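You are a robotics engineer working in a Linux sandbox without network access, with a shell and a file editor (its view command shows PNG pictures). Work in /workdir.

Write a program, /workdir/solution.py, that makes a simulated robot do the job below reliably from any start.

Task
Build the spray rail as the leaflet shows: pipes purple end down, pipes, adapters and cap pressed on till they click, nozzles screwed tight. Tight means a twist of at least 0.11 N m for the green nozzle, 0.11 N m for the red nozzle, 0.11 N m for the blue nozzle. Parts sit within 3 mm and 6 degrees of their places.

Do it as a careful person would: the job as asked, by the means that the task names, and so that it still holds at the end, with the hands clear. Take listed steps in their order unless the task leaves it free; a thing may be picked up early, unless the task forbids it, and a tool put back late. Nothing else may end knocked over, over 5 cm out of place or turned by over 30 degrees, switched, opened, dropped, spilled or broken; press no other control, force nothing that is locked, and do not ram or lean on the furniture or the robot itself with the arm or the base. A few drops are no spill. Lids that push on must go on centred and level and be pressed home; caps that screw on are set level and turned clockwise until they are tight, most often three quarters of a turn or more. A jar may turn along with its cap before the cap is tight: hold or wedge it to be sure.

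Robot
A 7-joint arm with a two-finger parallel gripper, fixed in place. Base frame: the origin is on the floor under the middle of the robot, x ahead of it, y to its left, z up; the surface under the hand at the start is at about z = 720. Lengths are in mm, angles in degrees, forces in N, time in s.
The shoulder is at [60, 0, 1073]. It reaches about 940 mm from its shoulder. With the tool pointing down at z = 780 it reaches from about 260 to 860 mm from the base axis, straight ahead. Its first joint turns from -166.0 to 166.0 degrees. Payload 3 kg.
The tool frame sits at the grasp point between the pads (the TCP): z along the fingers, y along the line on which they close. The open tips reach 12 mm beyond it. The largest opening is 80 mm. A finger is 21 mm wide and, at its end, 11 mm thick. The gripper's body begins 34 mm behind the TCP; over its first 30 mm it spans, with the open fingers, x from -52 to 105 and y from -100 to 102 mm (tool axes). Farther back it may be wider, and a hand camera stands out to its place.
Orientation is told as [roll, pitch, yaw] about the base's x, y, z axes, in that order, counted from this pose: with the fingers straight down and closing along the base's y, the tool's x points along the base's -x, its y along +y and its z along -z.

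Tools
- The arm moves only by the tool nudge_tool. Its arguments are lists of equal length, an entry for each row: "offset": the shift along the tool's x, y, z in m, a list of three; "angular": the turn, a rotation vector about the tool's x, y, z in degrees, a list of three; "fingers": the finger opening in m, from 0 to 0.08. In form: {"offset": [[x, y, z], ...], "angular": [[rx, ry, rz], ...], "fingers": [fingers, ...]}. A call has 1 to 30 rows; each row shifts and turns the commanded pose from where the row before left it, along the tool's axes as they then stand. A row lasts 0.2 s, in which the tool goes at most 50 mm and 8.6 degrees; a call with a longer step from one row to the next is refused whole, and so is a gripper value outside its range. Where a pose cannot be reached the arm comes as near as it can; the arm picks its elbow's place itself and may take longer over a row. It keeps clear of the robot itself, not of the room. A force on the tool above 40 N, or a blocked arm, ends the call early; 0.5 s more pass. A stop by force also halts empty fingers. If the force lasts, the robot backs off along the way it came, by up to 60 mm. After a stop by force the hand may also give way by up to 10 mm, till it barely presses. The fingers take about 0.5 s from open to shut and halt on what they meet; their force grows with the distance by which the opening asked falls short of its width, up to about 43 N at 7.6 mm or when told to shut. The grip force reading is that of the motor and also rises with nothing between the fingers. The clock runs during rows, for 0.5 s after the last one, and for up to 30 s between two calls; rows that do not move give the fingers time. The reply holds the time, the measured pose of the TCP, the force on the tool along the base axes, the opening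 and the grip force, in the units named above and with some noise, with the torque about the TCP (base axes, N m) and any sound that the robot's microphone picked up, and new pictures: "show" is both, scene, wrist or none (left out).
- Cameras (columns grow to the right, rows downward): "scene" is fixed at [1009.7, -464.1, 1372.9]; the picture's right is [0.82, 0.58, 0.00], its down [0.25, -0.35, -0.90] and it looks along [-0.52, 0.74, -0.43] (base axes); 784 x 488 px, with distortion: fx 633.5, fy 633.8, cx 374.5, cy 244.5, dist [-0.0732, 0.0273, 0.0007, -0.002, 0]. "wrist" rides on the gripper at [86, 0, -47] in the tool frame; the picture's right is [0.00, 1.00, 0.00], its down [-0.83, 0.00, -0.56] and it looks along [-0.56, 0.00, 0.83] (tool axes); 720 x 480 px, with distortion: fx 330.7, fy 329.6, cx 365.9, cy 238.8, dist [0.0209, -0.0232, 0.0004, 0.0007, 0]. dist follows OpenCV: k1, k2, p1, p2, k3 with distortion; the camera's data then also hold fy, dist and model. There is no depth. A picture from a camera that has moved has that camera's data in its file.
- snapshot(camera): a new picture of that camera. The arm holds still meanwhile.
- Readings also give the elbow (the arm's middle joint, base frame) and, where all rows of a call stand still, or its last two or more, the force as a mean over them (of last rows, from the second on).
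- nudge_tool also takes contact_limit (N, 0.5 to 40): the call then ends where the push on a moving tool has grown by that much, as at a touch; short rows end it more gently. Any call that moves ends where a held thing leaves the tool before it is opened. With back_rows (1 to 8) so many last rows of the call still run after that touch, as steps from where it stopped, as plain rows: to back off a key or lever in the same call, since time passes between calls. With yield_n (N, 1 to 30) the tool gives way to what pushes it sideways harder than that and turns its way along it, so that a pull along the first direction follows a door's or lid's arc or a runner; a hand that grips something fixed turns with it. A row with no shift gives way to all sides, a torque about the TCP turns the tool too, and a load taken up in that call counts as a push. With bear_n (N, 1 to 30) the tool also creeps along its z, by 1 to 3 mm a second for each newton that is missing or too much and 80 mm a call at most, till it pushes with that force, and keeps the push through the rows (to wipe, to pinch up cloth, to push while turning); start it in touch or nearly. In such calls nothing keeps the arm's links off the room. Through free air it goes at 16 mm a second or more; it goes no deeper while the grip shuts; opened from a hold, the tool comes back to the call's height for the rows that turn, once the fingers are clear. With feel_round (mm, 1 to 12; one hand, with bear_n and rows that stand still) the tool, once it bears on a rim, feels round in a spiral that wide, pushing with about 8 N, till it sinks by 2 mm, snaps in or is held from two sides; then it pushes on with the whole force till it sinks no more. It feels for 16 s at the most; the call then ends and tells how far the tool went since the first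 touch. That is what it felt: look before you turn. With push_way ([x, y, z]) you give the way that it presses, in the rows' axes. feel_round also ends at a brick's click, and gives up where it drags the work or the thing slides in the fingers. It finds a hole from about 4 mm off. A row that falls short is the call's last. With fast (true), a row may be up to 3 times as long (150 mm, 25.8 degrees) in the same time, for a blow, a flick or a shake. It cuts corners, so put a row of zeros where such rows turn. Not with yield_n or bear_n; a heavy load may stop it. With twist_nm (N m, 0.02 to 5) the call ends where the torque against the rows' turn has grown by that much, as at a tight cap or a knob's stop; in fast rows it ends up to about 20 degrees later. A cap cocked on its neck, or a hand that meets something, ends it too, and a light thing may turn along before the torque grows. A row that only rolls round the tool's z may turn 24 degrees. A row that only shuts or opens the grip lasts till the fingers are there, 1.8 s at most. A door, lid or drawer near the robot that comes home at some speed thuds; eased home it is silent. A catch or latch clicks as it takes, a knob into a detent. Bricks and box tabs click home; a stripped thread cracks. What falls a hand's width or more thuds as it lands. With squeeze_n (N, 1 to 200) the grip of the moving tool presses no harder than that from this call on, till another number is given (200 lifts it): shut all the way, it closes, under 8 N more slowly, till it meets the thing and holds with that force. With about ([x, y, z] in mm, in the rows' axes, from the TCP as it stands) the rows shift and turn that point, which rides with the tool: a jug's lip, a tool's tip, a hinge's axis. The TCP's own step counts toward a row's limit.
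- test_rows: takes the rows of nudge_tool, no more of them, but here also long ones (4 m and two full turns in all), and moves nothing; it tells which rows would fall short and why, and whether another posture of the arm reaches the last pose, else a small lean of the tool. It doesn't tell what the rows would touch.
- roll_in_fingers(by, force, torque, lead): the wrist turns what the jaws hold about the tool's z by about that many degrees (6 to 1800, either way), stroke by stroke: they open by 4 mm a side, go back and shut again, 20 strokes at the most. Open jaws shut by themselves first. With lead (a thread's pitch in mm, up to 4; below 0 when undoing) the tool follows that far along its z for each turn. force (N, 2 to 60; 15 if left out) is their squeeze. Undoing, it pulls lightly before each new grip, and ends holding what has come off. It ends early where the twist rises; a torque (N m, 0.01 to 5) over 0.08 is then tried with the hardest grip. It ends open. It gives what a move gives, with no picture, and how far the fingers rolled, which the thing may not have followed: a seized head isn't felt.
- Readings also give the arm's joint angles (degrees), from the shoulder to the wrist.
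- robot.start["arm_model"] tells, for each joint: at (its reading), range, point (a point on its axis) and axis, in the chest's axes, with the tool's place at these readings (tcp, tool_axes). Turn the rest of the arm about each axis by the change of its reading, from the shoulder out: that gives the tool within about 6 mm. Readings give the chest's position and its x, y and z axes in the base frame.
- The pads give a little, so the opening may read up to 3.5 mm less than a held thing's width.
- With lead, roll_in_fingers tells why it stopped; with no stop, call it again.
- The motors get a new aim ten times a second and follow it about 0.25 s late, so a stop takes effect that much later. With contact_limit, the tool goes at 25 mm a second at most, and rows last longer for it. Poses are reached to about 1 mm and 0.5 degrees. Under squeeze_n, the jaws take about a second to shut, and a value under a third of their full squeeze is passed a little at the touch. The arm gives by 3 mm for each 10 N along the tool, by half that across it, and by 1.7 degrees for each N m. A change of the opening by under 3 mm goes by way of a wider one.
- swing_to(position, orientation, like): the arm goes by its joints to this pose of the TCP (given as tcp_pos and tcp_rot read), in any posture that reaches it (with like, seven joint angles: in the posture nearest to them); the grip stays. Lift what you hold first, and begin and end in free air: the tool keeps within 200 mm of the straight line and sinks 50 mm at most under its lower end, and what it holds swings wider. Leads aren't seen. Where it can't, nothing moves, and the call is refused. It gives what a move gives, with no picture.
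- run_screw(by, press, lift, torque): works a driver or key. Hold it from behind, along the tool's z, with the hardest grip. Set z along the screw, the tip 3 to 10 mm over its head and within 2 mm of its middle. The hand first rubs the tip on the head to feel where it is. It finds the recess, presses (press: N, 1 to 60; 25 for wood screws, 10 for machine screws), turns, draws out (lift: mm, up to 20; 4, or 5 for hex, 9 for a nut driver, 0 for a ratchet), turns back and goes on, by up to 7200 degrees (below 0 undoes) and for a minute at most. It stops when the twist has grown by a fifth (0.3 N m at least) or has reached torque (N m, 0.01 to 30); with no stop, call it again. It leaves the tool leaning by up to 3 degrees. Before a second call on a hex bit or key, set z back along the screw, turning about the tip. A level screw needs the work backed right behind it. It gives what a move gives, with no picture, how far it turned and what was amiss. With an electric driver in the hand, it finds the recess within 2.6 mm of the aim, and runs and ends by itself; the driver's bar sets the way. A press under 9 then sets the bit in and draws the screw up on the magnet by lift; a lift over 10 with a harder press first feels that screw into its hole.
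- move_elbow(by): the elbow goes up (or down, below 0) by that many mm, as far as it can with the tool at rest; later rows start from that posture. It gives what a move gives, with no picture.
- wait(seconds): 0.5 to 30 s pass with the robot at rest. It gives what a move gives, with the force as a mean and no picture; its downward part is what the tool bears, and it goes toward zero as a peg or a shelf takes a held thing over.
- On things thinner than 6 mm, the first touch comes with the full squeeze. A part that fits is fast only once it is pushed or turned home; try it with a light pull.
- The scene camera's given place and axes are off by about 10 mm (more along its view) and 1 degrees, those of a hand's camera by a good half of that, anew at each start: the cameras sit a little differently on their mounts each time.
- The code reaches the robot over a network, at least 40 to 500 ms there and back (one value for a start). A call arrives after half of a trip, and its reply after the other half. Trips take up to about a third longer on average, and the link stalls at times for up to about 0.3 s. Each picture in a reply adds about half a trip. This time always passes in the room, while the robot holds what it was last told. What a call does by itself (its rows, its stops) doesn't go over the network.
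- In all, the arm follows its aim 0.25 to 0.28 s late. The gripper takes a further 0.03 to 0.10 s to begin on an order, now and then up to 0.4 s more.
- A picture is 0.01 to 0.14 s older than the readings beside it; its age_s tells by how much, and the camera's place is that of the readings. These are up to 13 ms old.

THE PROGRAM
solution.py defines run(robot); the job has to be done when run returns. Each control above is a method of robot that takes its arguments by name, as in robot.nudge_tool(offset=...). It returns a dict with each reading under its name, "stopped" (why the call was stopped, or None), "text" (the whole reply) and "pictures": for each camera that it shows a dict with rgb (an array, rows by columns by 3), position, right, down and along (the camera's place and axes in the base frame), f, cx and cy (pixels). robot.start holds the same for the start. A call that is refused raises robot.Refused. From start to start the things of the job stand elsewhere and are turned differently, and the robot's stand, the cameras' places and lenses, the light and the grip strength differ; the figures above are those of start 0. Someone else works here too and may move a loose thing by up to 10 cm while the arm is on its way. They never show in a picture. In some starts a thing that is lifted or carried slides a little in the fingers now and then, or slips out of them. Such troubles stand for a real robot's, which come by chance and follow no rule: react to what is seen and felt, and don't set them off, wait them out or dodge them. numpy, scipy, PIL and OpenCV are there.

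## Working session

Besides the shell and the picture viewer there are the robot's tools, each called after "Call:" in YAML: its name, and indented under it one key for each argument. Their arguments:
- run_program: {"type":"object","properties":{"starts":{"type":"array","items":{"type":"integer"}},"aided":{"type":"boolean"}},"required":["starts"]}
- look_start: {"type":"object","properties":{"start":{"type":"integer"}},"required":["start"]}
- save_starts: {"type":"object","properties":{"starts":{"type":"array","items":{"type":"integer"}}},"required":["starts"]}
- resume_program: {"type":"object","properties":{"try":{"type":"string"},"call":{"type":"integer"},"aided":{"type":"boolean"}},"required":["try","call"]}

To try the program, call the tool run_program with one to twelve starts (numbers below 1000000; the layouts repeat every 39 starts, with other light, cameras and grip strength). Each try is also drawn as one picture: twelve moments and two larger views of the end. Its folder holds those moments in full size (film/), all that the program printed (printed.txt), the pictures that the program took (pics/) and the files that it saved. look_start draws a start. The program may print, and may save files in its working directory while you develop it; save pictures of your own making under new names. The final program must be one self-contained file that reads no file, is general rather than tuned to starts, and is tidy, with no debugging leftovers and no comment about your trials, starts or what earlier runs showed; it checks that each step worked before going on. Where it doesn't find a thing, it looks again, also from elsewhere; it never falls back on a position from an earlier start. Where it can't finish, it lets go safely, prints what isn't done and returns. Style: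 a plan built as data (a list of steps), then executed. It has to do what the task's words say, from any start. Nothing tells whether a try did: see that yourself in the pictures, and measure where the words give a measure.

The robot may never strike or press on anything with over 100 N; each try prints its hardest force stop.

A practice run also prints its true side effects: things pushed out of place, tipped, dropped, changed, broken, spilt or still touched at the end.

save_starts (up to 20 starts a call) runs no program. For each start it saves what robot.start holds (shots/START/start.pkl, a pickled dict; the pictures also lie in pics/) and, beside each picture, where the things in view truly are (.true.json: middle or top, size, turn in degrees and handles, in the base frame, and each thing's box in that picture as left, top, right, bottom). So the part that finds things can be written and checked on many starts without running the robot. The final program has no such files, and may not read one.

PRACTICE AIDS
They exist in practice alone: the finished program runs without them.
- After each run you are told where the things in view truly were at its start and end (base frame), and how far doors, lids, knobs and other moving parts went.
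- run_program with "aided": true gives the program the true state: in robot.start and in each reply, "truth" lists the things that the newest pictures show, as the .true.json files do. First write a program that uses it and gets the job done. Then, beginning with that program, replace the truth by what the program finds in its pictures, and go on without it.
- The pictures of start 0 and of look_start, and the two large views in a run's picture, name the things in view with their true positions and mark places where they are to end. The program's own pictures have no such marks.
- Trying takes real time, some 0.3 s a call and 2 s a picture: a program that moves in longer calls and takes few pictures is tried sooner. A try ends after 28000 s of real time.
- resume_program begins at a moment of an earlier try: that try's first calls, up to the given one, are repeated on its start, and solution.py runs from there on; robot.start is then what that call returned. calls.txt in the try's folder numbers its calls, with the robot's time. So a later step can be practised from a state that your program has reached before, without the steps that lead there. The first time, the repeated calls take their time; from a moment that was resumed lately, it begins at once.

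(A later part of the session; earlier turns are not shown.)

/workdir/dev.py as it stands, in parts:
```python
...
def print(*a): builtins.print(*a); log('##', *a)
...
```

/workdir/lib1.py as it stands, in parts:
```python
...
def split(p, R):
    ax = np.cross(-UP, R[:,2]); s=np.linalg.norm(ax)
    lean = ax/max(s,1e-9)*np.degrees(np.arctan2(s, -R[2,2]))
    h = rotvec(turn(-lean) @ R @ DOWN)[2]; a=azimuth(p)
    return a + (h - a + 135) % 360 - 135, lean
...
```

```bash
cd /workdir && ls runs | tail -12 && cat runs/036_start30/printed.txt && wc -l src/*.py && cmp solution.py /tmp/final_a.py
```

```text
034_start62
035_start63
035_start64
035_start65
035_start66
035_start67
035_start78
036_start29
036_start30
036_start31
036_start32
036_start33
stub pipe: something has been moved
flush cap: it does not sit properly in the fingers
flush cap: it does not sit properly in the fingers
flush cap: it does not sit properly in the fingers
flush cap: it does not sit properly in the fingers
flush cap: it does not sit properly in the fingers
The spray rail is built.
  106 src/a_base.py
  109 src/b_view.py
   80 src/c_rail.py
   64 src/d_calib.py
  124 src/e_shape.py
  153 src/f_fit.py
  136 src/g_bench.py
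  134 src/h_parts.py
  164 src/j_plan.py
  165 src/k_arm.py
  210 src/l_scene.py
  249 src/m_hand.py
  366 src/n_work.py
 2060 total
```

```bash
cd /workdir && cat src/m_hand.py
```

```text
# ---------------------------------------------------------------- fetching parts

HOVER = 40.0
MOST_ALLOWANCE, MOST_RESTAGINGS = 6.0, 8


def lying_at(spot, shape):
    """The poses in which a part could be laid down at a spot of the table, each a little above it."""
    axes = [unit(level(angle) + shape.tapers[0] * UP) for angle in range(0, 360, 45)]
    return [shape.resting(spot, shape.height / 2, axis, TABLE_Z + max(18 - shape.radius, 0)) for axis in axes]


@dataclass
class Carry:
    """How to take a part somewhere: the grip, the hand's stances at both ends, and the pose that is aimed at."""
    cost: float
    grip: Pose
    pick: Stance
    place: Stance
    target: Pose
    easing: float


class Hand:
    """Takes hold of parts, carries them and lets them go.

    allowance is how much of its margin to fixed things the hand gives up, once a part proves hard to get at.
    """

    def __init__(self, arm, scene):
        self.arm, self.scene = arm, scene
        self.blocked = []
        self.begin_step()

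    def begin_step(self):
        self.allowance, self.restagings = 0.0, 0

    def was_blocked(self, stance):
        return any(np.linalg.norm(stance.position - position) < 15 and turn_between(axes, stance.axes) < 15
                   for position, axes in self.blocked)

    def reachable(self, options):
        """The first of the best few stances that the arm can get into and out of."""
        options = [stance for stance in options if not self.was_blocked(stance)]
        return next((stance for stance in options[:5] if self.arm.can_reach(
            raised(stance.position, stance.axes, stance.position[2] + 130), (stance.position, stance.axes))), None)

    def fixed_obstacles(self, part):
        return [replace(thing, radius=thing.radius - self.allowance)
                for thing in self.scene.obstacles(part, *self.scene.loose())]

    def plan(self, part, targets, most_lean, most_easing=0.0):
        """The least awkward way to take a part to one of some poses, if there is any."""
        self.arm.untangle()
        obstacles = self.scene.obstacles(part)
        others = [other for other in self.scene.loose() if other is not part]
        at_pick = self.fixed_obstacles(part) + [thing for other in others for thing in other.obstacles()]
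        best, least = None, np.inf
        for grip_cost, grip in grips(part):
            endings = [(target, easing, abs(angle_between(grip.axis, -UP) - easing - target.tilt))
                       for target in targets for easing in np.unique([0, most_easing / 2, most_easing])]
            endings = [(grip_cost + slant_cost(lean) + 2 * easing, target, easing)
                       for target, easing, lean in endings if lean <= most_lean + 0.1]
            endings = sorted([ending for ending in endings if ending[0] < least], key=lambda ending: ending[0])
            picks = stances(grip, part.pose, part.shape, at_pick, 130) if endings else []
            for cost, target, easing in endings:
                if not picks or cost + picks[0].cost >= least:
                    break
                places = stances(eased(grip, easing), target, part.shape, obstacles, 60)
                if places and cost + picks[0].cost + places[0].cost < least:
                    pick, place = self.reachable(picks), self.reachable(places)
                    if pick and place and cost + pick.cost + place.cost < least:
                        best = Carry(cost + pick.cost + place.cost, grip, pick, place, target, easing)
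                        least = best.cost - 1
        return best

    def holds(self, part):
        width = span(part.shape, part.grip)
        return self.arm.opening == 0 and 0.5 * width < self.arm.gap < width + 2.5

    def take(self, part, grip, stance):
        """Goes to a part, looks at it twice on the way down and shuts the fingers on it."""
        arm, scene = self.arm, self.scene
        scene.go_over(stance.position + 110 * UP, stance.axes)
        arm.opening = stance.opening
        for height in (55, 0):
            if not scene.check():
                raise Trouble("something has been moved")
            position, axes = realign(stance.axes, grip, part.pose)
            if height and self.allowance:
                self.feel_way(position, axes, height, 2.0)
            elif height:
                arm.move_freely(position + height * UP, axes, step=15)
        self.close_in(part, position, axes)

    def feel_way(self, position, axes, height, tolerance):
        """Goes by feel to a height above a pose. A pose on whose way the hand meets something is not planned again."""
        self.blocked.append((position, axes))
        self.arm.settle(position + height * UP, axes, tolerance, contact_limit=4)
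        self.blocked.pop()

    def close_in(self, part, position, axes):
        self.feel_way(position, axes, 22, 2.0)
        self.feel_way(position, axes, 0, 1.0)
        self.shut_on(part)

    def shut_on(self, part):
        self.arm.set_fingers(0, squeeze_n=15 if part.shape.kind == "screen" else 200)
        grip, half = part.pose.in_tool(*self.arm.pose), part.shape.height / 2
        axis = unit(grip.axis * ([0, 1, 0] if is_endwise(grip) else [1, 0, 1]))
        part.pose, part.grip = None, Pose(grip.at(half) * [1, 0, 1] - half * axis, axis)
        if not self.holds(part):
            part.grip = None
            raise Trouble(f"the fingers shut to {self.arm.gap:.0f} mm")

    def lift(self, step=5.0, force=12.0):
        """Draws the held part straight up, off any peg."""
        if not self.arm.move(self.arm.position + 26 * UP, step=step, contact_limit=force):
            raise Trouble("it did not come up freely")

    def hover(self, part, pose, axes, easing=0.0):
        """Holds the part above a pose and sees whether it has slid in the fingers. Gives the picture."""
        self.scene.go_to(*realign(axes, eased(part.grip, easing), Pose(pose.at(0) + HOVER * UP, pose.axis)))
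        view = self.scene.look()
        if not self.holds(part):
            raise Trouble("it is no longer in the fingers")
        matcher, (position, axes), shape = Matcher([view], (), 0.05), self.arm.pose, part.shape
        expected, fits = part.grip.from_tool(position, axes), []
        along, across, pivot = expected.axis, np.cross(axes[:, 1], expected.axis), axes[:, 1]
        lever = expected.at(shape.height / 2) - position
        slides = [(1.0, [1.2 * across], []), (0.9, [12 * along], []), (0.75, [12 * along], [12 * pivot]),
                  (0.62, [10 * across, 16 * along], [30 * pivot])]
        for trust, shifts, turns in slides:
            pose = matcher.fit(shape, expected, freedoms(shifts, turns, lever), 4)
            fits.append((trust * matcher.likeness(shape, pose), pose))
        score, pose = max(fits, key=lambda fit: fit[0])
        if score < 0.08:
            raise Trouble("it does not sit properly in the fingers")
        part.grip = pose.in_tool(position, axes)
        return view

    def release(self, part, opening):
        part.pose, part.grip = part.grip.from_tool(*self.arm.pose), None
        self.arm.set_fingers(opening)

    def let_go(self, part, opening):
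        """Opens the fingers where they are and rises clear of the part."""
        self.release(part, opening)
        self.arm.move_freely(self.arm.position + 55 * UP, step=12)

    def set_down(self, part, target, stance, easing):
        """Puts the held part on the table and sees where it has come to rest."""
        rest = part.shape.resting(target.foot, 0, target.axis, TABLE_Z)
        self.hover(part, target, stance.axes, easing)
        position, axes = realign(stance.axes, eased(part.grip, easing), target)
        if self.arm.move(position + 20 * UP, axes, step=5, contact_limit=3.5):
            self.arm.move(position + rest.foot - target.foot - 2 * UP, axes, step=2, contact_limit=3.5)
        self.let_go(part, stance.opening)
        part.pose = part.shape.resting(part.pose.foot, 0, target.axis, TABLE_Z)
        if easing or target.tilt > 45:
            self.scene.find(part, part.middle)
        else:
            self.scene.check()

    def plan_standing(self, part):
        """A way to stand a part on a free place. One that lies may be let go a little short of upright."""
        shape, tilt = part.shape, part.pose.tilt
        toppling = np.degrees(np.arctan2(2 * shape.corners[1, 0], shape.height))
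        most_easing = 0.4 * toppling * (tilt > 45) + 0.55 * max(tilt - 90, 0)
        return self.plan(part, [Pose(spot, UP) for spot in self.scene.free_spots(part.middle, part)], 62, most_easing)

    def can_stand_from(self, part, rest):
        pose, part.pose = part.pose, part.shape.resting(rest.foot, 0, rest.axis, TABLE_Z)
        carry, part.pose = self.plan_standing(part), pose
        return carry is not None

    def plan_laying(self, part):
        """A way to lay a part on a free place so that it can be stood up from there. An upturned one may tip over."""
        most_easing = min(30, 1000 / part.shape.height) * (part.pose.tilt > 135)
        rests = [rest for spot in self.scene.free_spots(part.middle, part) for rest in lying_at(spot, part.shape)]
        for _ in range(8):
            carry = self.plan(part, rests, 62, most_easing)
            if not carry or self.can_stand_from(part, carry.target):
                return carry
            rests = [rest for rest in rests if rest is not carry.target]
        return None

    def restage(self, part):
        """Moves a part to a free place, upright if a grip allows that, else lying. Tells whether it could."""
        if self.restagings == MOST_RESTAGINGS:
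            raise Trouble("moving things about does not help")
        carry = self.plan_standing(part) if part.pose.tilt < 135 else None
        if not carry and part.pose.tilt > 45:
            carry = self.plan_laying(part)
        if carry:
            self.restagings += 1
            self.take(part, carry.grip, carry.pick)
            self.lift()
            self.set_down(part, carry.target, carry.place, carry.easing)
        return carry is not None

    def put_aside(self, part):
        """Stands the held part on a free place, or lays it there if the grip does not allow that."""
        self.arm.untangle()
        spots = self.scene.free_spots(self.arm.position, part)
        rests = [rest for spot in spots for rest in lying_at(spot, part.shape)]
        for target in [Pose(spot, UP) for spot in spots] + rests:
            stance = self.reachable(stances(part.grip, target, part.shape, self.scene.obstacles(), 60, 80))
            if stance:
                return self.set_down(part, target, stance, 0)
        for spot in spots[:1]:
            self.scene.go_to(spot + (part.shape.height + 50) * UP, attitude(bearing(spot - SHOULDER) + 45))
        raise Trouble("it cannot be set down squarely")

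    def make_room(self, part, pose):
        """Moves away one of the loose parts that keep the hand from holding a part at a pose."""
        others = [other for other in self.scene.loose() if other is not part]
        fixed, least, in_way = self.fixed_obstacles(part), np.inf, []
        for grip_cost, grip in grips(replace(part, pose=pose)):
            for stance in stances(grip, pose, part.shape, fixed, 130) if grip_cost + 40 < least else ():
                near = [other for other in others
                        if room(stance.position, stance.axes, other.obstacles(), stance.opening) < 0]
                if near and grip_cost + stance.cost + 40 * len(near) < least:
                    least, in_way = grip_cost + stance.cost + 40 * len(near), near
        if not any(self.restage(other) for other in in_way):
            self.allowance = min(self.allowance + 2, MOST_ALLOWANCE)
            self.scene.find(part, part.pose.foot)
            raise Trouble("the hand has no room for it")

    def fetch(self, part, seat, most_lean):
        """Takes a part in a grip that suits its seat, moving it or what is in the way first if need be."""
        stands_free = False
        for _ in range(6):
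            carry = self.plan(part, [seat], most_lean)
            if carry:
                self.take(part, carry.grip, carry.pick)
                self.lift()
                return carry.place
            if stands_free:
                self.make_room(part, seat)
            elif self.restage(part):
                stands_free = part.pose is not None and part.pose.tilt < 45
            else:
                self.make_room(part, part.pose)
            if not part.pose:
                raise Trouble("it is no longer in view")
        raise Trouble("it cannot be taken in a grip that suits its place")
```

```bash
cd /workdir && cat src/n_work.py
```

```text
# ---------------------------------------------------------------- fitting parts

# How far a part's foot goes below the top of the one under it, and how far the hand may lean to fit it.
SEAT_DEPTHS = {"pipe": 19.0, "adapter": 18.2, "cap": 18.5, "screen": 24.2, "nozzle": 12.0}
MOST_LEAN = {"pipe": 30, "adapter": 50, "cap": 50, "screen": 60, "nozzle": 50}
THREAD_LENGTH, THREAD_PITCH, FREE_TURN = 4.4, 1.5, 850.0
NOZZLE_GRIP = 13.2
SEATED_TWIST, LEAST_TWIST, AIMED_TWIST = 0.085, 0.13, 0.155
LEAST_PUSH, MOST_PUSH = 16.0, 24.0
ATTEMPTS, MOST_REPEATS = 10, 5


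@dataclass(eq=False)
class Joint:
    """A part, the one that it goes on or into, its pose when it is home, and where it was left to wait for its turn."""
    part: Part
    mate: Part
    seat: Pose
    waiting: Pose = None

    @property
    def depth(self):
        return SEAT_DEPTHS[self.part.shape.kind]

    @property
    def begun(self):
        """Whether the part already rests in or on its mate."""
        pose = self.part.pose
        return bool(pose) and pose.tilt < 10 and np.linalg.norm(pose.foot - self.seat.foot) < self.depth + 5

    @property
    def in_new_place(self):
        pose = self.part.pose
        return bool(pose) and (not self.waiting or np.linalg.norm(pose.foot - self.waiting.foot) > 10)


def upper_end(part):
    """The end of a fitted part that stays in sight."""
    return part.shape.above(part.shape.height - {"pipe": 28, "screen": 2}.get(part.shape.kind, 50))


class Fitter:
    """Puts parts on the rail."""

    def __init__(self, arm, scene):
        self.arm, self.scene, self.hand = arm, scene, Hand(arm, scene)
        self.push = MOST_PUSH

    def is_shut_in_later(self, joint, joints):
        """Whether the parts that go on the rail before it would leave the hand little room at a part."""
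        part, earlier = joint.part, joints[:joints.index(joint)]
        built = [thing for other in earlier for thing in replace(other.part, pose=other.seat).obstacles()]
        if min([thing.distance(part.pose.foot + 70 * UP) for thing in built], default=999) > 280:
            return False
        fixed = self.scene.bench.obstacles
        return awkwardness(part, fixed + built) >= min(awkwardness(part, fixed) + 12, 45)

    def keep_in_reach(self, joint, joints):
        """Moves a part away from the rail now if it could not be taken there when its turn comes."""
        for _ in range(4):
            if not joint.part.pose or not self.is_shut_in_later(joint, joints) or self.hand.restage(joint.part):
                return
            self.hand.make_room(joint.part, joint.part.pose)

    def fit(self, joint, action):
        """Carries out a step's action, and presses again on whatever was heard to come apart under it."""
        part = joint.part
        if not part.pose:
            self.look_in_place(joint)
        if not part.pose:
            self.scene.find(part, self.scene.bench.rail.middle)
        if not part.pose:
            raise Trouble("it is nowhere in view")
        if not part.fitted:
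            getattr(self, action)(joint)
            part.pose, part.fitted = joint.seat, True
        if self.arm.came_apart:
            self.push_on_top(part, 28)

    def sight_mate(self, joint, view, pose):
        """Moves a joint's seat towards where a picture shows the mate, with the part at a pose in front of it."""
        shape, mate = joint.part.shape, upper_end(joint.mate)
        matcher = Matcher([view], [cylinder(pose, shape.radius + 1, shape.height)])
        seen = matcher.fit(mate, joint.mate.pose, level_freedoms(2.5))
        if matcher.likeness(mate, seen) > LIKELY:
            joint.seat = Pose(at_height((seen.foot + joint.mate.pose.foot) / 2, joint.seat.foot[2]), UP)

    def depth_reached(self, joint):
        return joint.depth - joint.part.grip.from_tool(*self.arm.pose).foot[2] + joint.seat.foot[2]

    def offer(self, joint):
        """Fetches a part and sets it into its place with a light push. Gives the hand's stance."""
        arm, part, kind = self.arm, joint.part, joint.part.shape.kind
        short_of_seat = {"screen": 8.0, "nozzle": THREAD_LENGTH}.get(kind, 0.0)
        stance = self.hand.fetch(part, Pose(joint.seat.at(short_of_seat), UP), MOST_LEAN[kind])
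        view = self.hand.hover(part, Pose(joint.seat.at(joint.depth), UP), stance.axes)
        self.sight_mate(joint, view, part.grip.from_tool(*arm.pose))
        position, axes = realign(stance.axes, part.grip, joint.seat)
        arm.settle(position + (joint.depth + 5) * UP, axes, contact_limit=4)
        arm.sounds.clear()
        arm.bear(4 if kind == "screen" else 6, 10)
        if self.depth_reached(joint) < 3 and self.hand.holds(part):
            arm.bear(8, 3, feel_round=4)
        if not self.hand.holds(part):
            raise Trouble("it left the fingers")
        if self.depth_reached(joint) < 2.5:
            raise Trouble("it did not go in")
        return stance

    def regrip(self, joint):
        """Takes hold of a part that rests in its place. Gives the hand's stance."""
        part = joint.part
        carry = self.hand.plan(part, [joint.seat], 30)
        if not carry:
            raise Trouble("the hand has no room to take it again")
        self.arm.opening = carry.pick.opening
        self.scene.go_to(carry.pick.position + 40 * UP, carry.pick.axes)
        self.hand.close_in(part, carry.pick.position, carry.pick.axes)
        self.arm.sounds.clear()
        return carry.pick

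    def sight_part(self, joint):
        """Looks for a part in its place and notes its pose. Gives its height above the seat, or None."""
        part, shape, view = joint.part, upper_end(joint.part), self.scene.look()
        matcher = Matcher([view])
        pose = matcher.fit(shape, Pose(joint.seat.at(joint.depth / 2), UP), freedoms([(joint.depth / 2 + 4) * UP]))
        pose = matcher.fit(shape, pose, freedoms([2 * view.tool[1][:, 1], 2 * UP]))
        part.pose = pose if matcher.likeness(shape, pose) > LIKELY else None
        return pose.foot[2] - joint.seat.foot[2] if part.pose else None

    def look_in_place(self, joint):
        """Looks from two sides whether a lost part is on the rail where it belongs."""
        above = joint.seat.at(joint.depth + joint.part.shape.height + 45)
        self.arm.opening = 60
        for heading in turning_range(above, self.scene.obstacles(), self.arm.opening):
            if not joint.part.pose:
                self.scene.go_to(above, attitude(heading))
                self.sight_part(joint)

    def confirm(self, joint, highest):
        height = self.sight_part(joint)
        if height is None:
            raise Trouble("it is not to be seen in its place")
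        if height > highest:
            raise Trouble(f"it stands {height:.1f} mm too high")

    def resists_pull(self):
        arm, start = self.arm, self.arm.position
        arm.move(start + 8 * UP, step=1, contact_limit=5)
        resisted = bool(arm.stopped) and arm.position[2] < start[2] + 2.5
        arm.bear(6, 10)
        arm.ramp_push(20)
        arm.ease_off()
        return resisted

    def press(self, joint):
        """Presses a pipe, an adapter or the cap on till it clicks. One that binds is let go to right itself."""
        arm = self.arm
        stance = self.regrip(joint) if joint.begun else self.offer(joint)
        for force in (13, 20, 26, 30):
            arm.bear(force, 6)
            if arm.heard("snap", "click"):
                break
        depth = self.depth_reached(joint)
        arm.ease_off()
        home = arm.heard("snap", "click") or (depth > joint.depth - 3 and self.resists_pull())
        if home or depth > 8:
            self.hand.let_go(joint.part, stance.opening)
            self.confirm(joint, 3 if home else joint.depth)
        if not home:
            raise Trouble("it did not click")

    def push_on_top(self, part, force):
        """Pushes on a part in its place with the shut fingers."""
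        arm = self.arm
        arm.set_fingers(3)
        heading, _ = turning_range(part.top + 12 * UP, self.scene.obstacles(part), 3)
        self.scene.go_to(part.top + 20 * UP, attitude(heading - 15))
        arm.bear(4, 10)
        arm.ramp_push(force)
        arm.ease_off()
        arm.move_freely(arm.position + 55 * UP, step=12)
        arm.set_fingers(32)

    def drop(self, joint):
        """Lets a screen slide into its adapter; one that sticks is pushed down."""
        arm = self.arm
        if joint.begun:
            self.push_on_top(joint.part, 4)
        else:
            stance = self.offer(joint)
            arm.ease_off()
            self.hand.let_go(joint.part, stance.opening)
        self.confirm(joint, 4.5)

    def screw(self, joint):
        """Sets a nozzle on its thread, runs it down stroke by stroke and tightens it."""
        arm, part, resumed = self.arm, joint.part, joint.begun
        if not resumed:
            stance = self.offer(joint)
            arm.ease_off()
            self.hand.let_go(part, stance.opening)
            self.confirm(joint, joint.depth - 2)
        opening, place = WIDTHS["nozzle"] + 12, joint.seat.at(NOZZLE_GRIP)
        first, last = turning_range(place, self.scene.obstacles(part), opening)
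        arm.opening = opening
        self.scene.go_to(place + 40 * UP, attitude(first))
        arm.settle(place + THREAD_LENGTH * UP, attitude(first), 1.5, contact_limit=4)
        turned, seated = 0.0, False
        while turned < 1800:
            self.grip_nozzle(part, place + max(THREAD_LENGTH - THREAD_PITCH * turned / 360, 0) * UP, first)
            if seated:
                twist = self.tighten(first - last)
                if twist > LEAST_TWIST:
                    self.hand.let_go(part, opening)
                    self.push_on_top(part, 20)
                    return self.confirm(joint, 2.5)
                seated = twist > 0.05
            else:
                free = 0 if resumed else np.clip(FREE_TURN - turned, 0, first - last)
                seated = not (arm.roll(free, 15, bear_n=4, twist_nm=SEATED_TWIST)
                              and arm.roll(first - last - free, 6, bear_n=4, twist_nm=SEATED_TWIST))
            turned += max(first - arm.heading, 30)
            self.hand.release(part, opening)
            arm.roll(arm.heading - (first + last) / 2, 23)
            arm.raise_elbow()
            arm.roll(arm.heading - first, 23)
        raise Trouble("it keeps turning without getting tight")

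    def grip_nozzle(self, part, position, heading):
        self.arm.settle(position, attitude(heading), 0.8)
        part.pose = Pose(position - NOZZLE_GRIP * UP, UP)
        self.hand.shut_on(part)

    def tighten(self, sweep):
        """Turns the held nozzle in small steps, pressing so that the adapter stays put. Gives the twist reached."""
        arm, twists = self.arm, []
        arm.bear(7, 5)
        arm.ramp_push(self.push)
        start = arm.position[2]
        for _ in range(int(min(sweep, 60) / 3)):
            arm.roll(3, 1.5, bear_n=self.push)
            twists.append(arm.twist)
            if arm.position[2] < start - 3:
                self.push = max(self.push - 3, LEAST_PUSH)
                break
            if len(twists) >= 5 and np.mean(twists[-5:]) > AIMED_TWIST:
                break
        arm.ease_off()
        return np.mean(twists[-5:] if len(twists) < 14 else twists[-9:])

    def free_hand(self):
        """Puts down whatever the hand still holds, on a free place if it can, and rises. Gives where it let go."""
        arm, hand, load = self.arm, self.hand, self.scene.load
        if load and hand.holds(load):
            try:
                hand.lift(step=1.0, force=4)
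                hand.put_aside(load)
                return arm.position
            except Trouble as trouble:
                print(f"{load.name}: {trouble}")
        if self.scene.load and hand.holds(load):
            arm.move(at_height(arm.position, TABLE_Z), step=5, contact_limit=3.5)
        if load:
            load.grip = None
        place = arm.position
        arm.set_fingers(max(arm.opening, arm.gap + 12, 32))
        arm.move(*raised(*arm.pose, place[2] + 40), step=10)
        return place

    def recover(self, joint):
        """After a trouble: frees the hand, and finds out where the parts that it lost track of are now."""
        near = self.free_hand()
        if not joint.part.pose and np.linalg.norm((near - joint.seat.foot)[:2]) < 60:
            self.sight_part(joint)
        for part in self.scene.missing():
            if not part.pose:
                self.scene.find(part, near)

    def persist(self, work, joint, argument, attempts):
        """Tries some work on a joint till it goes through, recovering in between. Tells whether it did."""
        self.hand.begin_step()
        troubles = []
        while len(troubles) < attempts and all(troubles.count(text) < MOST_REPEATS for text in troubles):
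            try:
                if troubles:
                    self.recover(joint)
                work(joint, argument)
                return True
            except Trouble as trouble:
                print(f"{joint.part.name}: {trouble}")
                troubles.append(str(trouble))
        self.free_hand()
        return False


# ---------------------------------------------------------------- the plan

@dataclass(frozen=True)
class Step:
    """What to do with a part, and at which socket, counted from the inlet."""
    action: str
    part: str
    socket: int


PLAN = [
    Step("press", "short riser", 1), Step("press", "long riser", 0),
    Step("press", "stub pipe", 3), Step("press", "medium riser", 2),
    Step("press", "purple adapter", 1), Step("press", "black adapter", 0), Step("press", "grey adapter", 2),
    Step("drop", "first screen", 0), Step("drop", "second screen", 1), Step("drop", "third screen", 2),
    Step("screw", "red nozzle", 1), Step("screw", "blue nozzle", 2), Step("screw", "green nozzle", 0),
    Step("press", "flush cap", 3),
]


def kit():
    """The parts by name. Of the two charcoal adapters, the darker is listed first."""
    charcoal = adapter("charcoal")
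    parts = [Part(name, pipe(length), "purple")
             for name, length in (("long riser", 125), ("medium riser", 100), ("short riser", 75), ("stub pipe", 52))]
    parts += [Part("purple adapter", adapter("purple"), "purple"), Part("black adapter", charcoal, "charcoal"),
              Part("grey adapter", charcoal, "charcoal"), Part("flush cap", CAP, "white")]
    parts += [Part(f"{paint} nozzle", nozzle(paint), paint) for paint in ("red", "green", "blue")]
    parts += [Part(f"{number} screen", SCREEN, "yellow") for number in ("first", "second", "third")]
    return {part.name: part for part in parts}


def joints_of(plan, parts, bench):
    """For each step, the joint that it makes. A nozzle's seat is counted from the screen; it goes on the adapter."""
    tops = [Part("socket", SOCKET, "white", Pose(at_height(floor, SOCKET_RIM_Z - SOCKET.height), UP))
            for floor in bench.sockets]
    heights, joints = [SOCKET_RIM_Z] * len(tops), []
    for step in plan:
        part = parts[step.part]
        seat = Pose(at_height(bench.sockets[step.socket], heights[step.socket] - SEAT_DEPTHS[part.shape.kind]), UP)
        joints.append(Joint(part, tops[step.socket], seat))
        heights[step.socket] = seat.foot[2] + part.shape.height
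        if part.shape.kind != "screen":
            tops[step.socket] = part
    return joints


def execute(plan, parts, scene):
    fitter, joints = Fitter(scene.arm, scene), joints_of(plan, parts, scene.bench)
    for number, (step, joint) in enumerate(zip(plan, joints)):
        for later in joints[number + 1:]:
            if later.in_new_place:
                fitter.persist(fitter.keep_in_reach, later, joints, ATTEMPTS // 2)
                later.waiting = later.part.pose
        if not fitter.persist(fitter.fit, joint, step.action, ATTEMPTS):
            raise Trouble(f"the {step.part} could not be fitted")


def run(robot):
    arm, parts = Arm(robot), kit()
    scene = Scene(arm, list(parts.values()))
    try:
        scene.survey()
        execute(PLAN, parts, scene)
    except Trouble as trouble:
        print(f"Stopped: {trouble}")
    arm.set_fingers(max(arm.opening, 40))
    arm.move(*raised(*arm.pose, 1050), step=20)
    left = [step.part for step in PLAN if not parts[step.part].fitted]
    print(f"Not done: {', '.join(left)}" if left else "The spray rail is built.")
```

```bash
cd /workdir && tail -130 runs/036_start30/calls.txt | cut -c1-220; ls runs/036_start30/pics | tail -60; ls runs/036_start30
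```

```text
759 1290.2 s snapshot
760 1291.3 s test_rows
761 1291.5 s test_rows
762 1295.7 s nudge_tool
763 1296.8 s move_elbow
764 1298.0 s wait
765 1298.2 s snapshot
766 1300.2 s nudge_tool
767 1301.4 s wait
768 1301.7 s snapshot
769 1304.6 s nudge_tool
770 1306.5 s nudge_tool
771 1308.1 s nudge_tool
772 1310.1 s nudge_tool
773 1313.4 s nudge_tool
774 1316.5 s nudge_tool
775 1318.1 s nudge_tool
776 1319.4 s wait
777 1319.6 s snapshot
778 1325.9 s nudge_tool
779 1326.3 s test_rows
780 1328.8 s nudge_tool
781 1330.4 s nudge_tool
782 1331.6 s wait
783 1331.9 s snapshot
784 1334.0 s nudge_tool
785 1337.0 s nudge_tool
786 1338.1 s nudge_tool
787 1340.1 s nudge_tool
788 1341.3 s wait
789 1341.5 s snapshot
790 1342.3 s test_rows
791 1342.5 s test_rows
792 1344.2 s nudge_tool
793 1345.1 s nudge_tool
794 1346.3 s wait
795 1346.6 s snapshot
796 1348.6 s nudge_tool
797 1349.8 s wait
798 1350.0 s snapshot
799 1353.0 s nudge_tool
800 1355.0 s nudge_tool
801 1356.6 s nudge_tool
802 1358.6 s nudge_tool
803 1360.3 s nudge_tool
804 1362.4 s nudge_tool
805 1363.7 s wait
806 1363.9 s snapshot
807 1370.2 s nudge_tool
808 1370.7 s test_rows
809 1373.1 s nudge_tool
810 1374.6 s nudge_tool
811 1375.8 s wait
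812 1376.0 s snapshot
813 1379.3 s nudge_tool
814 1380.4 s nudge_tool
815 1382.4 s nudge_tool
816 1383.7 s nudge_tool
817 1388.2 s nudge_tool
818 1389.4 s wait
819 1389.6 s snapshot
820 1395.1 s nudge_tool
821 1396.3 s wait
822 1396.6 s snapshot
823 1401.8 s nudge_tool
824 1403.1 s wait
825 1403.3 s snapshot
826 1404.7 s test_rows
827 1404.9 s test_rows
828 1410.0 s nudge_tool
829 1411.2 s wait
830 1411.4 s snapshot
831 1413.4 s nudge_tool
832 1414.6 s wait
833 1414.8 s snapshot
834 1417.6 s nudge_tool
835 1419.6 s nudge_tool
836 1421.2 s nudge_tool
837 1423.2 s nudge_tool
838 1424.8 s nudge_tool
839 1427.0 s nudge_tool
840 1428.2 s wait
841 1428.4 s snapshot
842 1434.7 s nudge_tool
843 1435.1 s test_rows
844 1437.5 s nudge_tool
845 1439.0 s nudge_tool
846 1440.3 s wait
847 1440.5 s snapshot
848 1443.6 s nudge_tool
849 1444.7 s nudge_tool
850 1446.7 s nudge_tool
851 1448.0 s nudge_tool
852 1452.5 s nudge_tool
853 1453.8 s wait
854 1454.2 s snapshot
855 1459.7 s nudge_tool
856 1460.9 s wait
857 1461.1 s snapshot
858 1466.5 s nudge_tool
859 1467.7 s wait
860 1467.9 s snapshot
861 1469.5 s test_rows
862 1469.8 s test_rows
863 1474.9 s nudge_tool
864 1476.1 s wait
865 1476.3 s snapshot
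866 1478.4 s nudge_tool
867 1479.7 s wait
868 1479.9 s snapshot
869 1482.8 s nudge_tool
870 1484.8 s nudge_tool
871 1486.4 s nudge_tool
872 1488.3 s nudge_tool
873 1490.0 s nudge_tool
874 1492.1 s nudge_tool
875 1493.3 s wait
876 1493.5 s snapshot
877 1496.7 s nudge_tool
878 1497.6 s nudge_tool
879 1500.3 s nudge_tool
880 1502.3 s nudge_tool
881 1503.8 s nudge_tool
882 1505.3 s nudge_tool
883 1506.4 s nudge_tool
884 1508.3 s nudge_tool
885 1509.5 s wait
886 1509.8 s snapshot
887 1511.1 s nudge_tool
888 1513.8 s nudge_tool
630_wrist.json
630_wrist.png
710_wrist.json
710_wrist.png
715_wrist.json
715_wrist.png
718_wrist.json
718_wrist.png
727_wrist.json
727_wrist.png
735_wrist.json
735_wrist.png
811_wrist.json
811_wrist.png
817_wrist.json
817_wrist.png
820_wrist.json
820_wrist.png
829_wrist.json
829_wrist.png
835_wrist.json
835_wrist.png
842_wrist.json
842_wrist.png
848_wrist.json
848_wrist.png
851_wrist.json
851_wrist.png
859_wrist.json
859_wrist.png
865_wrist.json
865_wrist.png
872_wrist.json
872_wrist.png
875_wrist.json
875_wrist.png
878_wrist.json
878_wrist.png
884_wrist.json
884_wrist.png
887_wrist.json
887_wrist.png
895_wrist.json
895_wrist.png
901_wrist.json
901_wrist.png
908_wrist.json
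908_wrist.png
911_wrist.json
911_wrist.png
914_wrist.json
914_wrist.png
919_wrist.json
919_wrist.png
922_wrist.json
922_wrist.png
931_wrist.json
931_wrist.png
941_wrist.json
941_wrist.png
calls.txt
film
film.png
pics
printed.txt
solution.py
```

View /workdir/runs/036_start30/film.png

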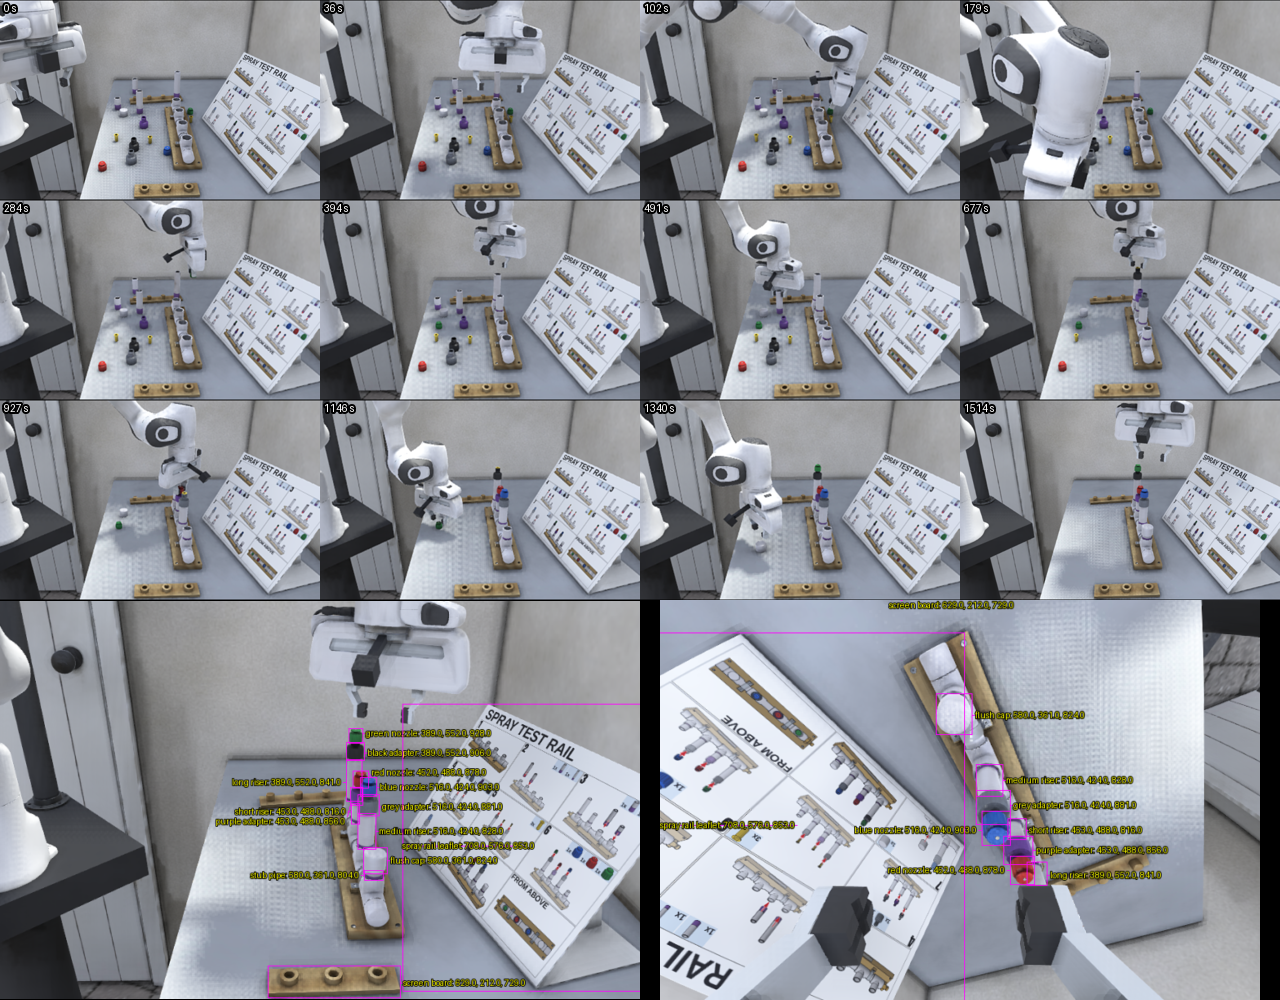

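```bash
cd /workdir && rm -f v/m.png && python3 -c "
import cv2,numpy as np,glob
fs=sorted(glob.glob('runs/036_start30/pics/*_wrist.png'),key=lambda f:int(f.split('/')[-1].split('_')[0]))
fs=[f for f in fs if int(f.split('/')[-1].split('_')[0])>=811]
ims=[]
for f in fs:
    im=cv2.imread(f)[160:400,240:500].copy()
    cv2.putText(im,f.split('/')[-1][:3],(3,15),0,0.5,(0,0,255),1)
    ims.append(im)
while len(ims)%6: ims.append(np.zeros_like(ims[0]))
cv2.imwrite('v/m.png',np.vstack([np.hstack(ims[i:i+6]) for i in range(0,len(ims),6)]))
print(len(fs))
"; cat src/f_fit.py; cat src/e_shape.py
```

```text
24
# ---------------------------------------------------------------- matching shapes to pictures

HUES = {"red": (-4, 16), "green": (-140, 18), "blue": (124, 18), "purple": (57, 16), "yellow": (-80, 9)}
GREYS = {"white": (-0.15, 9), "pale": (-0.5, 9), "charcoal": (-9, 0.0)}
SHADES = {"lit": (-1.3, 9), "hollow": (-9, -0.2), "dark": (-9, -0.6), **GREYS}


def paint_match(colours, paint, glare=0.0):
    """From 0 to 1, how well colours (logarithms, relative to the table) suit a paint. Glare bleaches a hue."""
    if " " in paint:
        return np.prod([paint_match(colours, word, glare) for word in paint.split()], 0)
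    red, green, blue = np.moveaxis(colours, -1, 0)
    chroma = (red - green) + 1j * (blue - green)
    if paint in HUES:
        hue, tolerance = HUES[paint]
        miss = np.angle(chroma * np.exp(-1j * np.radians(hue)), deg=True) / (tolerance + 15 * glare)
        return np.clip((abs(chroma) - 0.08 + 0.06 * glare) / (0.15 - 0.1 * glare), 0, 1) / (1 + miss ** 4)
    low, high = SHADES[paint]
    light = (red + green + blue) / 3
    shade = np.clip(0.5 + np.minimum(light - low, high - light) / 0.3, 0, 1)
    return shade * np.clip((0.2 - abs(chroma)) / 0.1, 0, 1) if paint in GREYS else shade


class Sighting:
    """What a shape at a pose would show in one view."""

    def __init__(self, view, shape, pose, blockers):
        self.view, self.shape, self.pose = view, shape, pose
        self.middle = pose.at(shape.height / 2)
        depths = np.arange(3, np.linalg.norm(view.position - self.middle), 6.0)
        sight = self.middle + depths[:, None] * unit(view.position - self.middle)
        self.blockers = [(thing, depths[thing.distance(sight) < shape.height / 2 + shape.radius]) for thing in blockers]
        self.axes, self.eye = pose.facing(view.position)
        local, directions = shape.outline(self.eye)
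        points = pose.foot + local @ self.axes.T
        pixels, shown = self.locate(points)
        x, y = unit(view.project(points + 0.3 * directions @ self.axes.T) - pixels)[shown].T
        self.points, self.crossing = points[shown], np.c_[y * y, -2 * x * y, x * x]
        self.at_end = np.abs(local[shown, 2] - shape.height * (self.eye[2] > 0)) < 4
        self.share = shown.sum() / max(len(shown), 1)
        self.scale = view.lens[0, 0] / np.linalg.norm(view.position - self.middle)

    def locate(self, points):
        """The pixels of some points, and which of them the view shows with nothing in the way."""
        pixels = self.view.project(points)
        shown = self.view.shows(pixels)
        for thing, depths in self.blockers:
            if len(depths):
                sight = points[shown] + depths[:, None, None] * unit(self.view.position - points[shown])
                shown[shown] = (thing.distance(sight) > 0.02 * depths[:, None]).all(0)
        return pixels, shown

    def moved(self, moves):
        """The edge points after each of these moves (a shift, and a small turn about the middle)."""
        return self.points + moves[:, None, :3] + np.cross(np.radians(moves[:, None, 3:]), self.points - self.middle)

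    def edge_strengths(self, moves):
        tensor = self.view.sample(self.view.edges, self.view.project(self.moved(moves)))
        across = np.maximum((tensor * self.crossing).sum(-1), 0)
        along = np.maximum(tensor[..., 0] + tensor[..., 2] - across, 0)
        return np.maximum(np.sqrt(across) - np.sqrt(along), 0)

    def edge_match(self):
        """How well the edges are met; the near end and the rest both have to be."""
        strengths = self.edge_strengths(np.zeros((1, 6)))[0]
        groups = [strengths[group].mean() for group in (self.at_end, ~self.at_end) if group.sum() > 5]
        return np.exp(np.mean(np.log(np.add(groups, 0.01)))) if groups else 0.0

    def colours(self):
        """The colours seen on the shape, the glare there, and on which of its faces."""
        points, faces = self.shape.patches(self.eye)
        pixels, shown = self.locate(self.pose.foot + points @ self.axes.T)
        if not shown.any():
            return np.zeros((0, 3)), np.zeros(0), faces[shown]
        colours, glare = (self.view.sample(image, pixels[shown]) for image in (self.view.colours, self.view.glare))
        return colours, glare, faces[shown]

    def is_sunlit(self):
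        around = self.pose.foot + revolve([[[self.shape.radius + 6, 0]], [[self.shape.radius - 2, self.shape.height]]],
                                          np.linspace(0, 2 * np.pi, 16, endpoint=False)) @ self.axes.T
        return self.view.sample(self.view.glare, self.view.project(around)).mean(1).max() > 0.25

    def colour_match(self):
        """How well all faces show their paints; in a patch of sunlight they may all be lighter."""
        colours, glare, faces = self.colours()
        numbers, counts = np.unique(faces, return_counts=True)
        best = 0.0
        for light, trust in [(0.0, 1.0), (0.7, 0.85)][:1 + self.is_sunlit()] if len(faces) else ():
            matches = [paint_match(colours[faces == face] - light, self.shape.paints[face], glare[faces == face]).mean()
                       for face in numbers]
            best = max(best, trust * np.exp(np.average(np.log(np.add(matches, 0.02)), weights=np.minimum(counts, 12))))
        return best


class Matcher:
    """Compares shapes with some views, in which known things may stand in the way."""

    def __init__(self, views, blockers=(), least_share=0.25):
        self.views, self.blockers, self.least_share = views, blockers, least_share

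    def sightings(self, shape, pose, most=6):
        """Sightings in the few views that show most of the shape and are nearest."""
        axis = pose.at(np.linspace(0, shape.height, 4)[:, None])
        views = [view for view in self.views if view.shows(view.project(axis)).any()]
        seen = [Sighting(view, shape, pose, self.blockers) for view in views]
        seen = [sighting for sighting in seen if sighting.share > self.least_share and len(sighting.points) > 8]
        return sorted(seen, key=lambda sighting: -sighting.share ** 2 * sighting.scale)[:most]

    def likeness(self, shape, pose):
        """From 0 to 1, how well the views that show most of it bear out a shape at a pose."""
        seen = self.sightings(shape, pose)
        if not seen:
            return 0.0
        most = max(sighting.share for sighting in seen)
        scores = sorted(s.edge_match() * s.colour_match() for s in seen if s.share > most - 0.1)
        return np.sqrt(most) * np.mean(scores[int(0.35 * len(scores)):])

    def lightness(self, shape, pose):
        """How light the outside of a shape looks, leaving aside where it shines."""
        seen = [sighting.colours() for sighting in self.sightings(shape, pose)]
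        lights = [light for colours, _, faces in seen for light in colours[faces < 4].mean(1)]
        return np.percentile(lights, 20) if lights else 0.0

    def fit(self, shape, pose, ways, rounds=3):
        """Slides and turns a pose along the given freedoms until its edges lie on those of the pictures."""
        seen, move = self.sightings(shape, pose), np.zeros(6)
        for index in range(rounds if seen else 0):
            if index == 2:
                seen, move = self.sightings(shape, pose) or seen, np.zeros(6)
            best = seen[0]
            pixels = best.scale * np.linalg.norm(best.moved(ways) - best.points, axis=-1).mean(1)
            steps = np.ceil(np.maximum(pixels / 2.5, 1 + (len(ways) < 4)))
            while np.prod(2 * steps + 1) * len(seen) > 10000:
                steps[steps.argmax()] -= 1
            ticks = [np.linspace(-1, 1, 2 * int(count) + 1) for count in steps]
            moves = move + np.stack(np.meshgrid(*ticks), -1).reshape(-1, len(ways)) @ ways
            move = moves[np.argmax(sum(s.share ** 2 * s.scale * s.edge_strengths(moves).mean(1) for s in seen))]
            axis = turn(move[3:]) @ best.pose.axis
            pose = Pose(best.middle + move[:3] - shape.height / 2 * axis, axis)
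            ways = ways * 0.7 / steps[:, None]
        return pose


def freedoms(shifts=(), turns=(), lever=np.zeros(3)):
    """The ways a pose may be wrong, each as far as it is to be searched. lever leads from the pivot to the middle."""
    turning = [[*np.cross(np.radians(vector), lever), *vector] for vector in turns]
    return np.array([[*shift, 0, 0, 0] for shift in shifts] + turning, float)


def level_freedoms(size):
    return freedoms(size * np.eye(3)[:2])


# ---------------------------------------------------------------- the parts' shapes

class Shape:
    """A solid of revolution. Its section is a ring of (radius, height, paint of the face that begins there).

    tapers are the slopes that its axis can have when it lies on its side.
    """

    def __init__(self, kind, section, tapers=(0.0,)):
        self.kind, self.tapers = kind, tapers
        self.corners = np.array([corner[:2] for corner in section], float)
        self.paints = [corner[2] for corner in section]
        self.radius, self.height = self.corners.max(0)
        solid = np.zeros((5 * int(self.height + 4), 5 * int(self.radius + 3)), np.uint8)
        cv2.fillPoly(solid, [(5 * (self.corners + [0, 2])).round().astype(np.int32)], 1)
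        self.solid = cv2.erode(solid, np.ones((3, 3), np.uint8))
        self.faces = list(zip(self.corners, np.roll(self.corners, -1, 0), self.paints))
        self.lowest = -1.0
        angles, samples = np.linspace(0, 2 * np.pi, 14, endpoint=False), []
        for number, (start, end, paint) in enumerate(self.faces):
            normals = revolve(unit(end - start)[::-1] * [1, -1], angles)
            shares = np.linspace(0, 1, int(min(np.linalg.norm(end - start) / 5, 5)) + 3)[1:-1] if paint else []
            samples += [np.c_[revolve(start + s * (end - start), angles), normals, 0 * angles + number] for s in shares]
        samples = np.vstack(samples)
        self.surface, self.normals, self.face_numbers = samples[:, :3], samples[:, 3:6], samples[:, 6].astype(int)

    def above(self, height):
        """The same shape, hidden up to this height."""
        shape = copy.copy(self)
        shape.lowest = height
        return shape

    def resting(self, point, height, axis, floor):
        """The pose in which it rests on a floor, with the place at this height of its axis over a point."""
        rise = (self.corners @ [np.hypot(*axis[:2]), -axis[2]]).max()
        return Pose(at_height(point - height * axis, floor + rise), axis)

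    def in_sight(self, points, eye):
        """Which of its own points the solid does not hide from the eye."""
        steps = np.geomspace(0.8, np.hypot(self.height, 2 * self.radius), 34)[:, None, None]
        along = points + steps * unit(eye - points)
        rows = (5 * (along[..., 2] + 2)).round().astype(int).clip(0, self.solid.shape[0] - 1)
        columns = (5 * np.hypot(along[..., 0], along[..., 1])).round().astype(int).clip(0, self.solid.shape[1] - 1)
        return ~self.solid[rows, columns].any(0) & (points[:, 2] > self.lowest)

    def outline(self, eye):
        """Points and directions of the rims and flanks seen from an eye in the shape's own x-z plane."""
        points, directions = [], []
        for start, end, _ in self.faces:
            if start[0] > 0:
                angles = np.linspace(0, 2 * np.pi, int(12 + 1.6 * start[0]), endpoint=False)
                points.append(revolve(start, angles))
                directions.append(revolve([1, 0], angles + np.pi / 2))
            widening, rise = end - start
            if rise > 0:
                grazing = (start[0] + widening / rise * (eye[2] - start[1])) / max(eye[0], 1e-3)
                shares = np.linspace(0, 1, int(min(rise / 2.5, 14)) + 3)[1:-1, None]
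                for angle in (np.arccos(grazing), -np.arccos(grazing)) if abs(grazing) < 1 else ():
                    points.append(revolve(start + shares * (end - start), angle))
                    directions.append(revolve(unit(end - start) + 0 * shares, angle))
        points, directions = np.vstack(points), np.vstack(directions)
        seen = self.in_sight(points, eye)
        return points[seen], directions[seen]

    def patches(self, eye):
        """Points on the painted faces that turn towards the eye, with the numbers of these faces."""
        seen = (self.normals * unit(eye - self.surface)).sum(1) > 0.15
        seen[seen] = self.in_sight(self.surface[seen], eye)
        return self.surface[seen], self.face_numbers[seen]


def revolve(corners, angles):
    radius, height, angles = np.broadcast_arrays(*np.moveaxis(np.asarray(corners, float), -1, 0), angles)
    return np.stack([radius * np.cos(angles), radius * np.sin(angles), height], -1)


def pipe(length):
    return Shape("pipe", [(10.2, 0, None), (13.35, 0, "purple"), (13.35, 24, "white"), (13.35, length, "white"),
                          (10.2, length, "hollow")])


def adapter(paint):
    return Shape("adapter", [(13.4, 0, paint), (15.5, 0, paint), (15.5, 22.6, paint), (7.6, 25.6, paint),
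                             (8.7, 42, None), (5.8, 42, "dark"), (5.8, 19, None), (13.4, 19, None)], (-0.35,))


def nozzle(paint):
    return Shape("nozzle", [(9.3, 0, paint), (11.7, 0, paint), (11.7, 17.2, paint), (3.6, 17.2, None),
                            (3.6, 20.2, None), (8.8, 20.2, paint), (8.8, 23.4, f"lit {paint}"), (2, 23.4, None),
                            (0, 23.4, None), (0, 12, "dark"), (9.3, 12, None)], (0.0, -0.35))


SCREEN = Shape("screen", [(0, 0, "yellow"), (5.1, 0, "yellow"), (5.9, 24, "yellow"), (7.8, 24, "yellow"),
                          (7.8, 26, "yellow"), (4.2, 26, "dark"), (4.2, 2, "dark"), (0, 2, None)], (0.11,))
CAP = Shape("cap", [(13.4, 0, "white"), (16.5, 0, "pale"), (16.5, 25.1, "white"), (15, 26.7, "white"),
                    (0, 26.7, None), (0, 19, None), (13.4, 19, None)])
SOCKET = Shape("socket", [(13.4, 0, None), (16.7, 0, None), (16.7, 4, "white"), (13.4, 4, "hollow")])


@dataclass
class Pose:
    foot: np.ndarray
    axis: np.ndarray

    def at(self, height):
        return self.foot + height * self.axis

    def in_tool(self, position, axes):
        return Pose((self.foot - position) @ axes, self.axis @ axes)

    def from_tool(self, position, axes):
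        return Pose(position + axes @ self.foot, axes @ self.axis)

    @property
    def tilt(self):
        return angle_between(self.axis, UP)

    def facing(self, eye):
        """Axes of the shape whose x-z plane holds the eye, and the eye in these axes."""
        side = unit(np.cross(self.axis, eye - self.foot + 1e-3))
        axes = np.c_[np.cross(side, self.axis), side, self.axis]
        return axes, (eye - self.foot) @ axes
```

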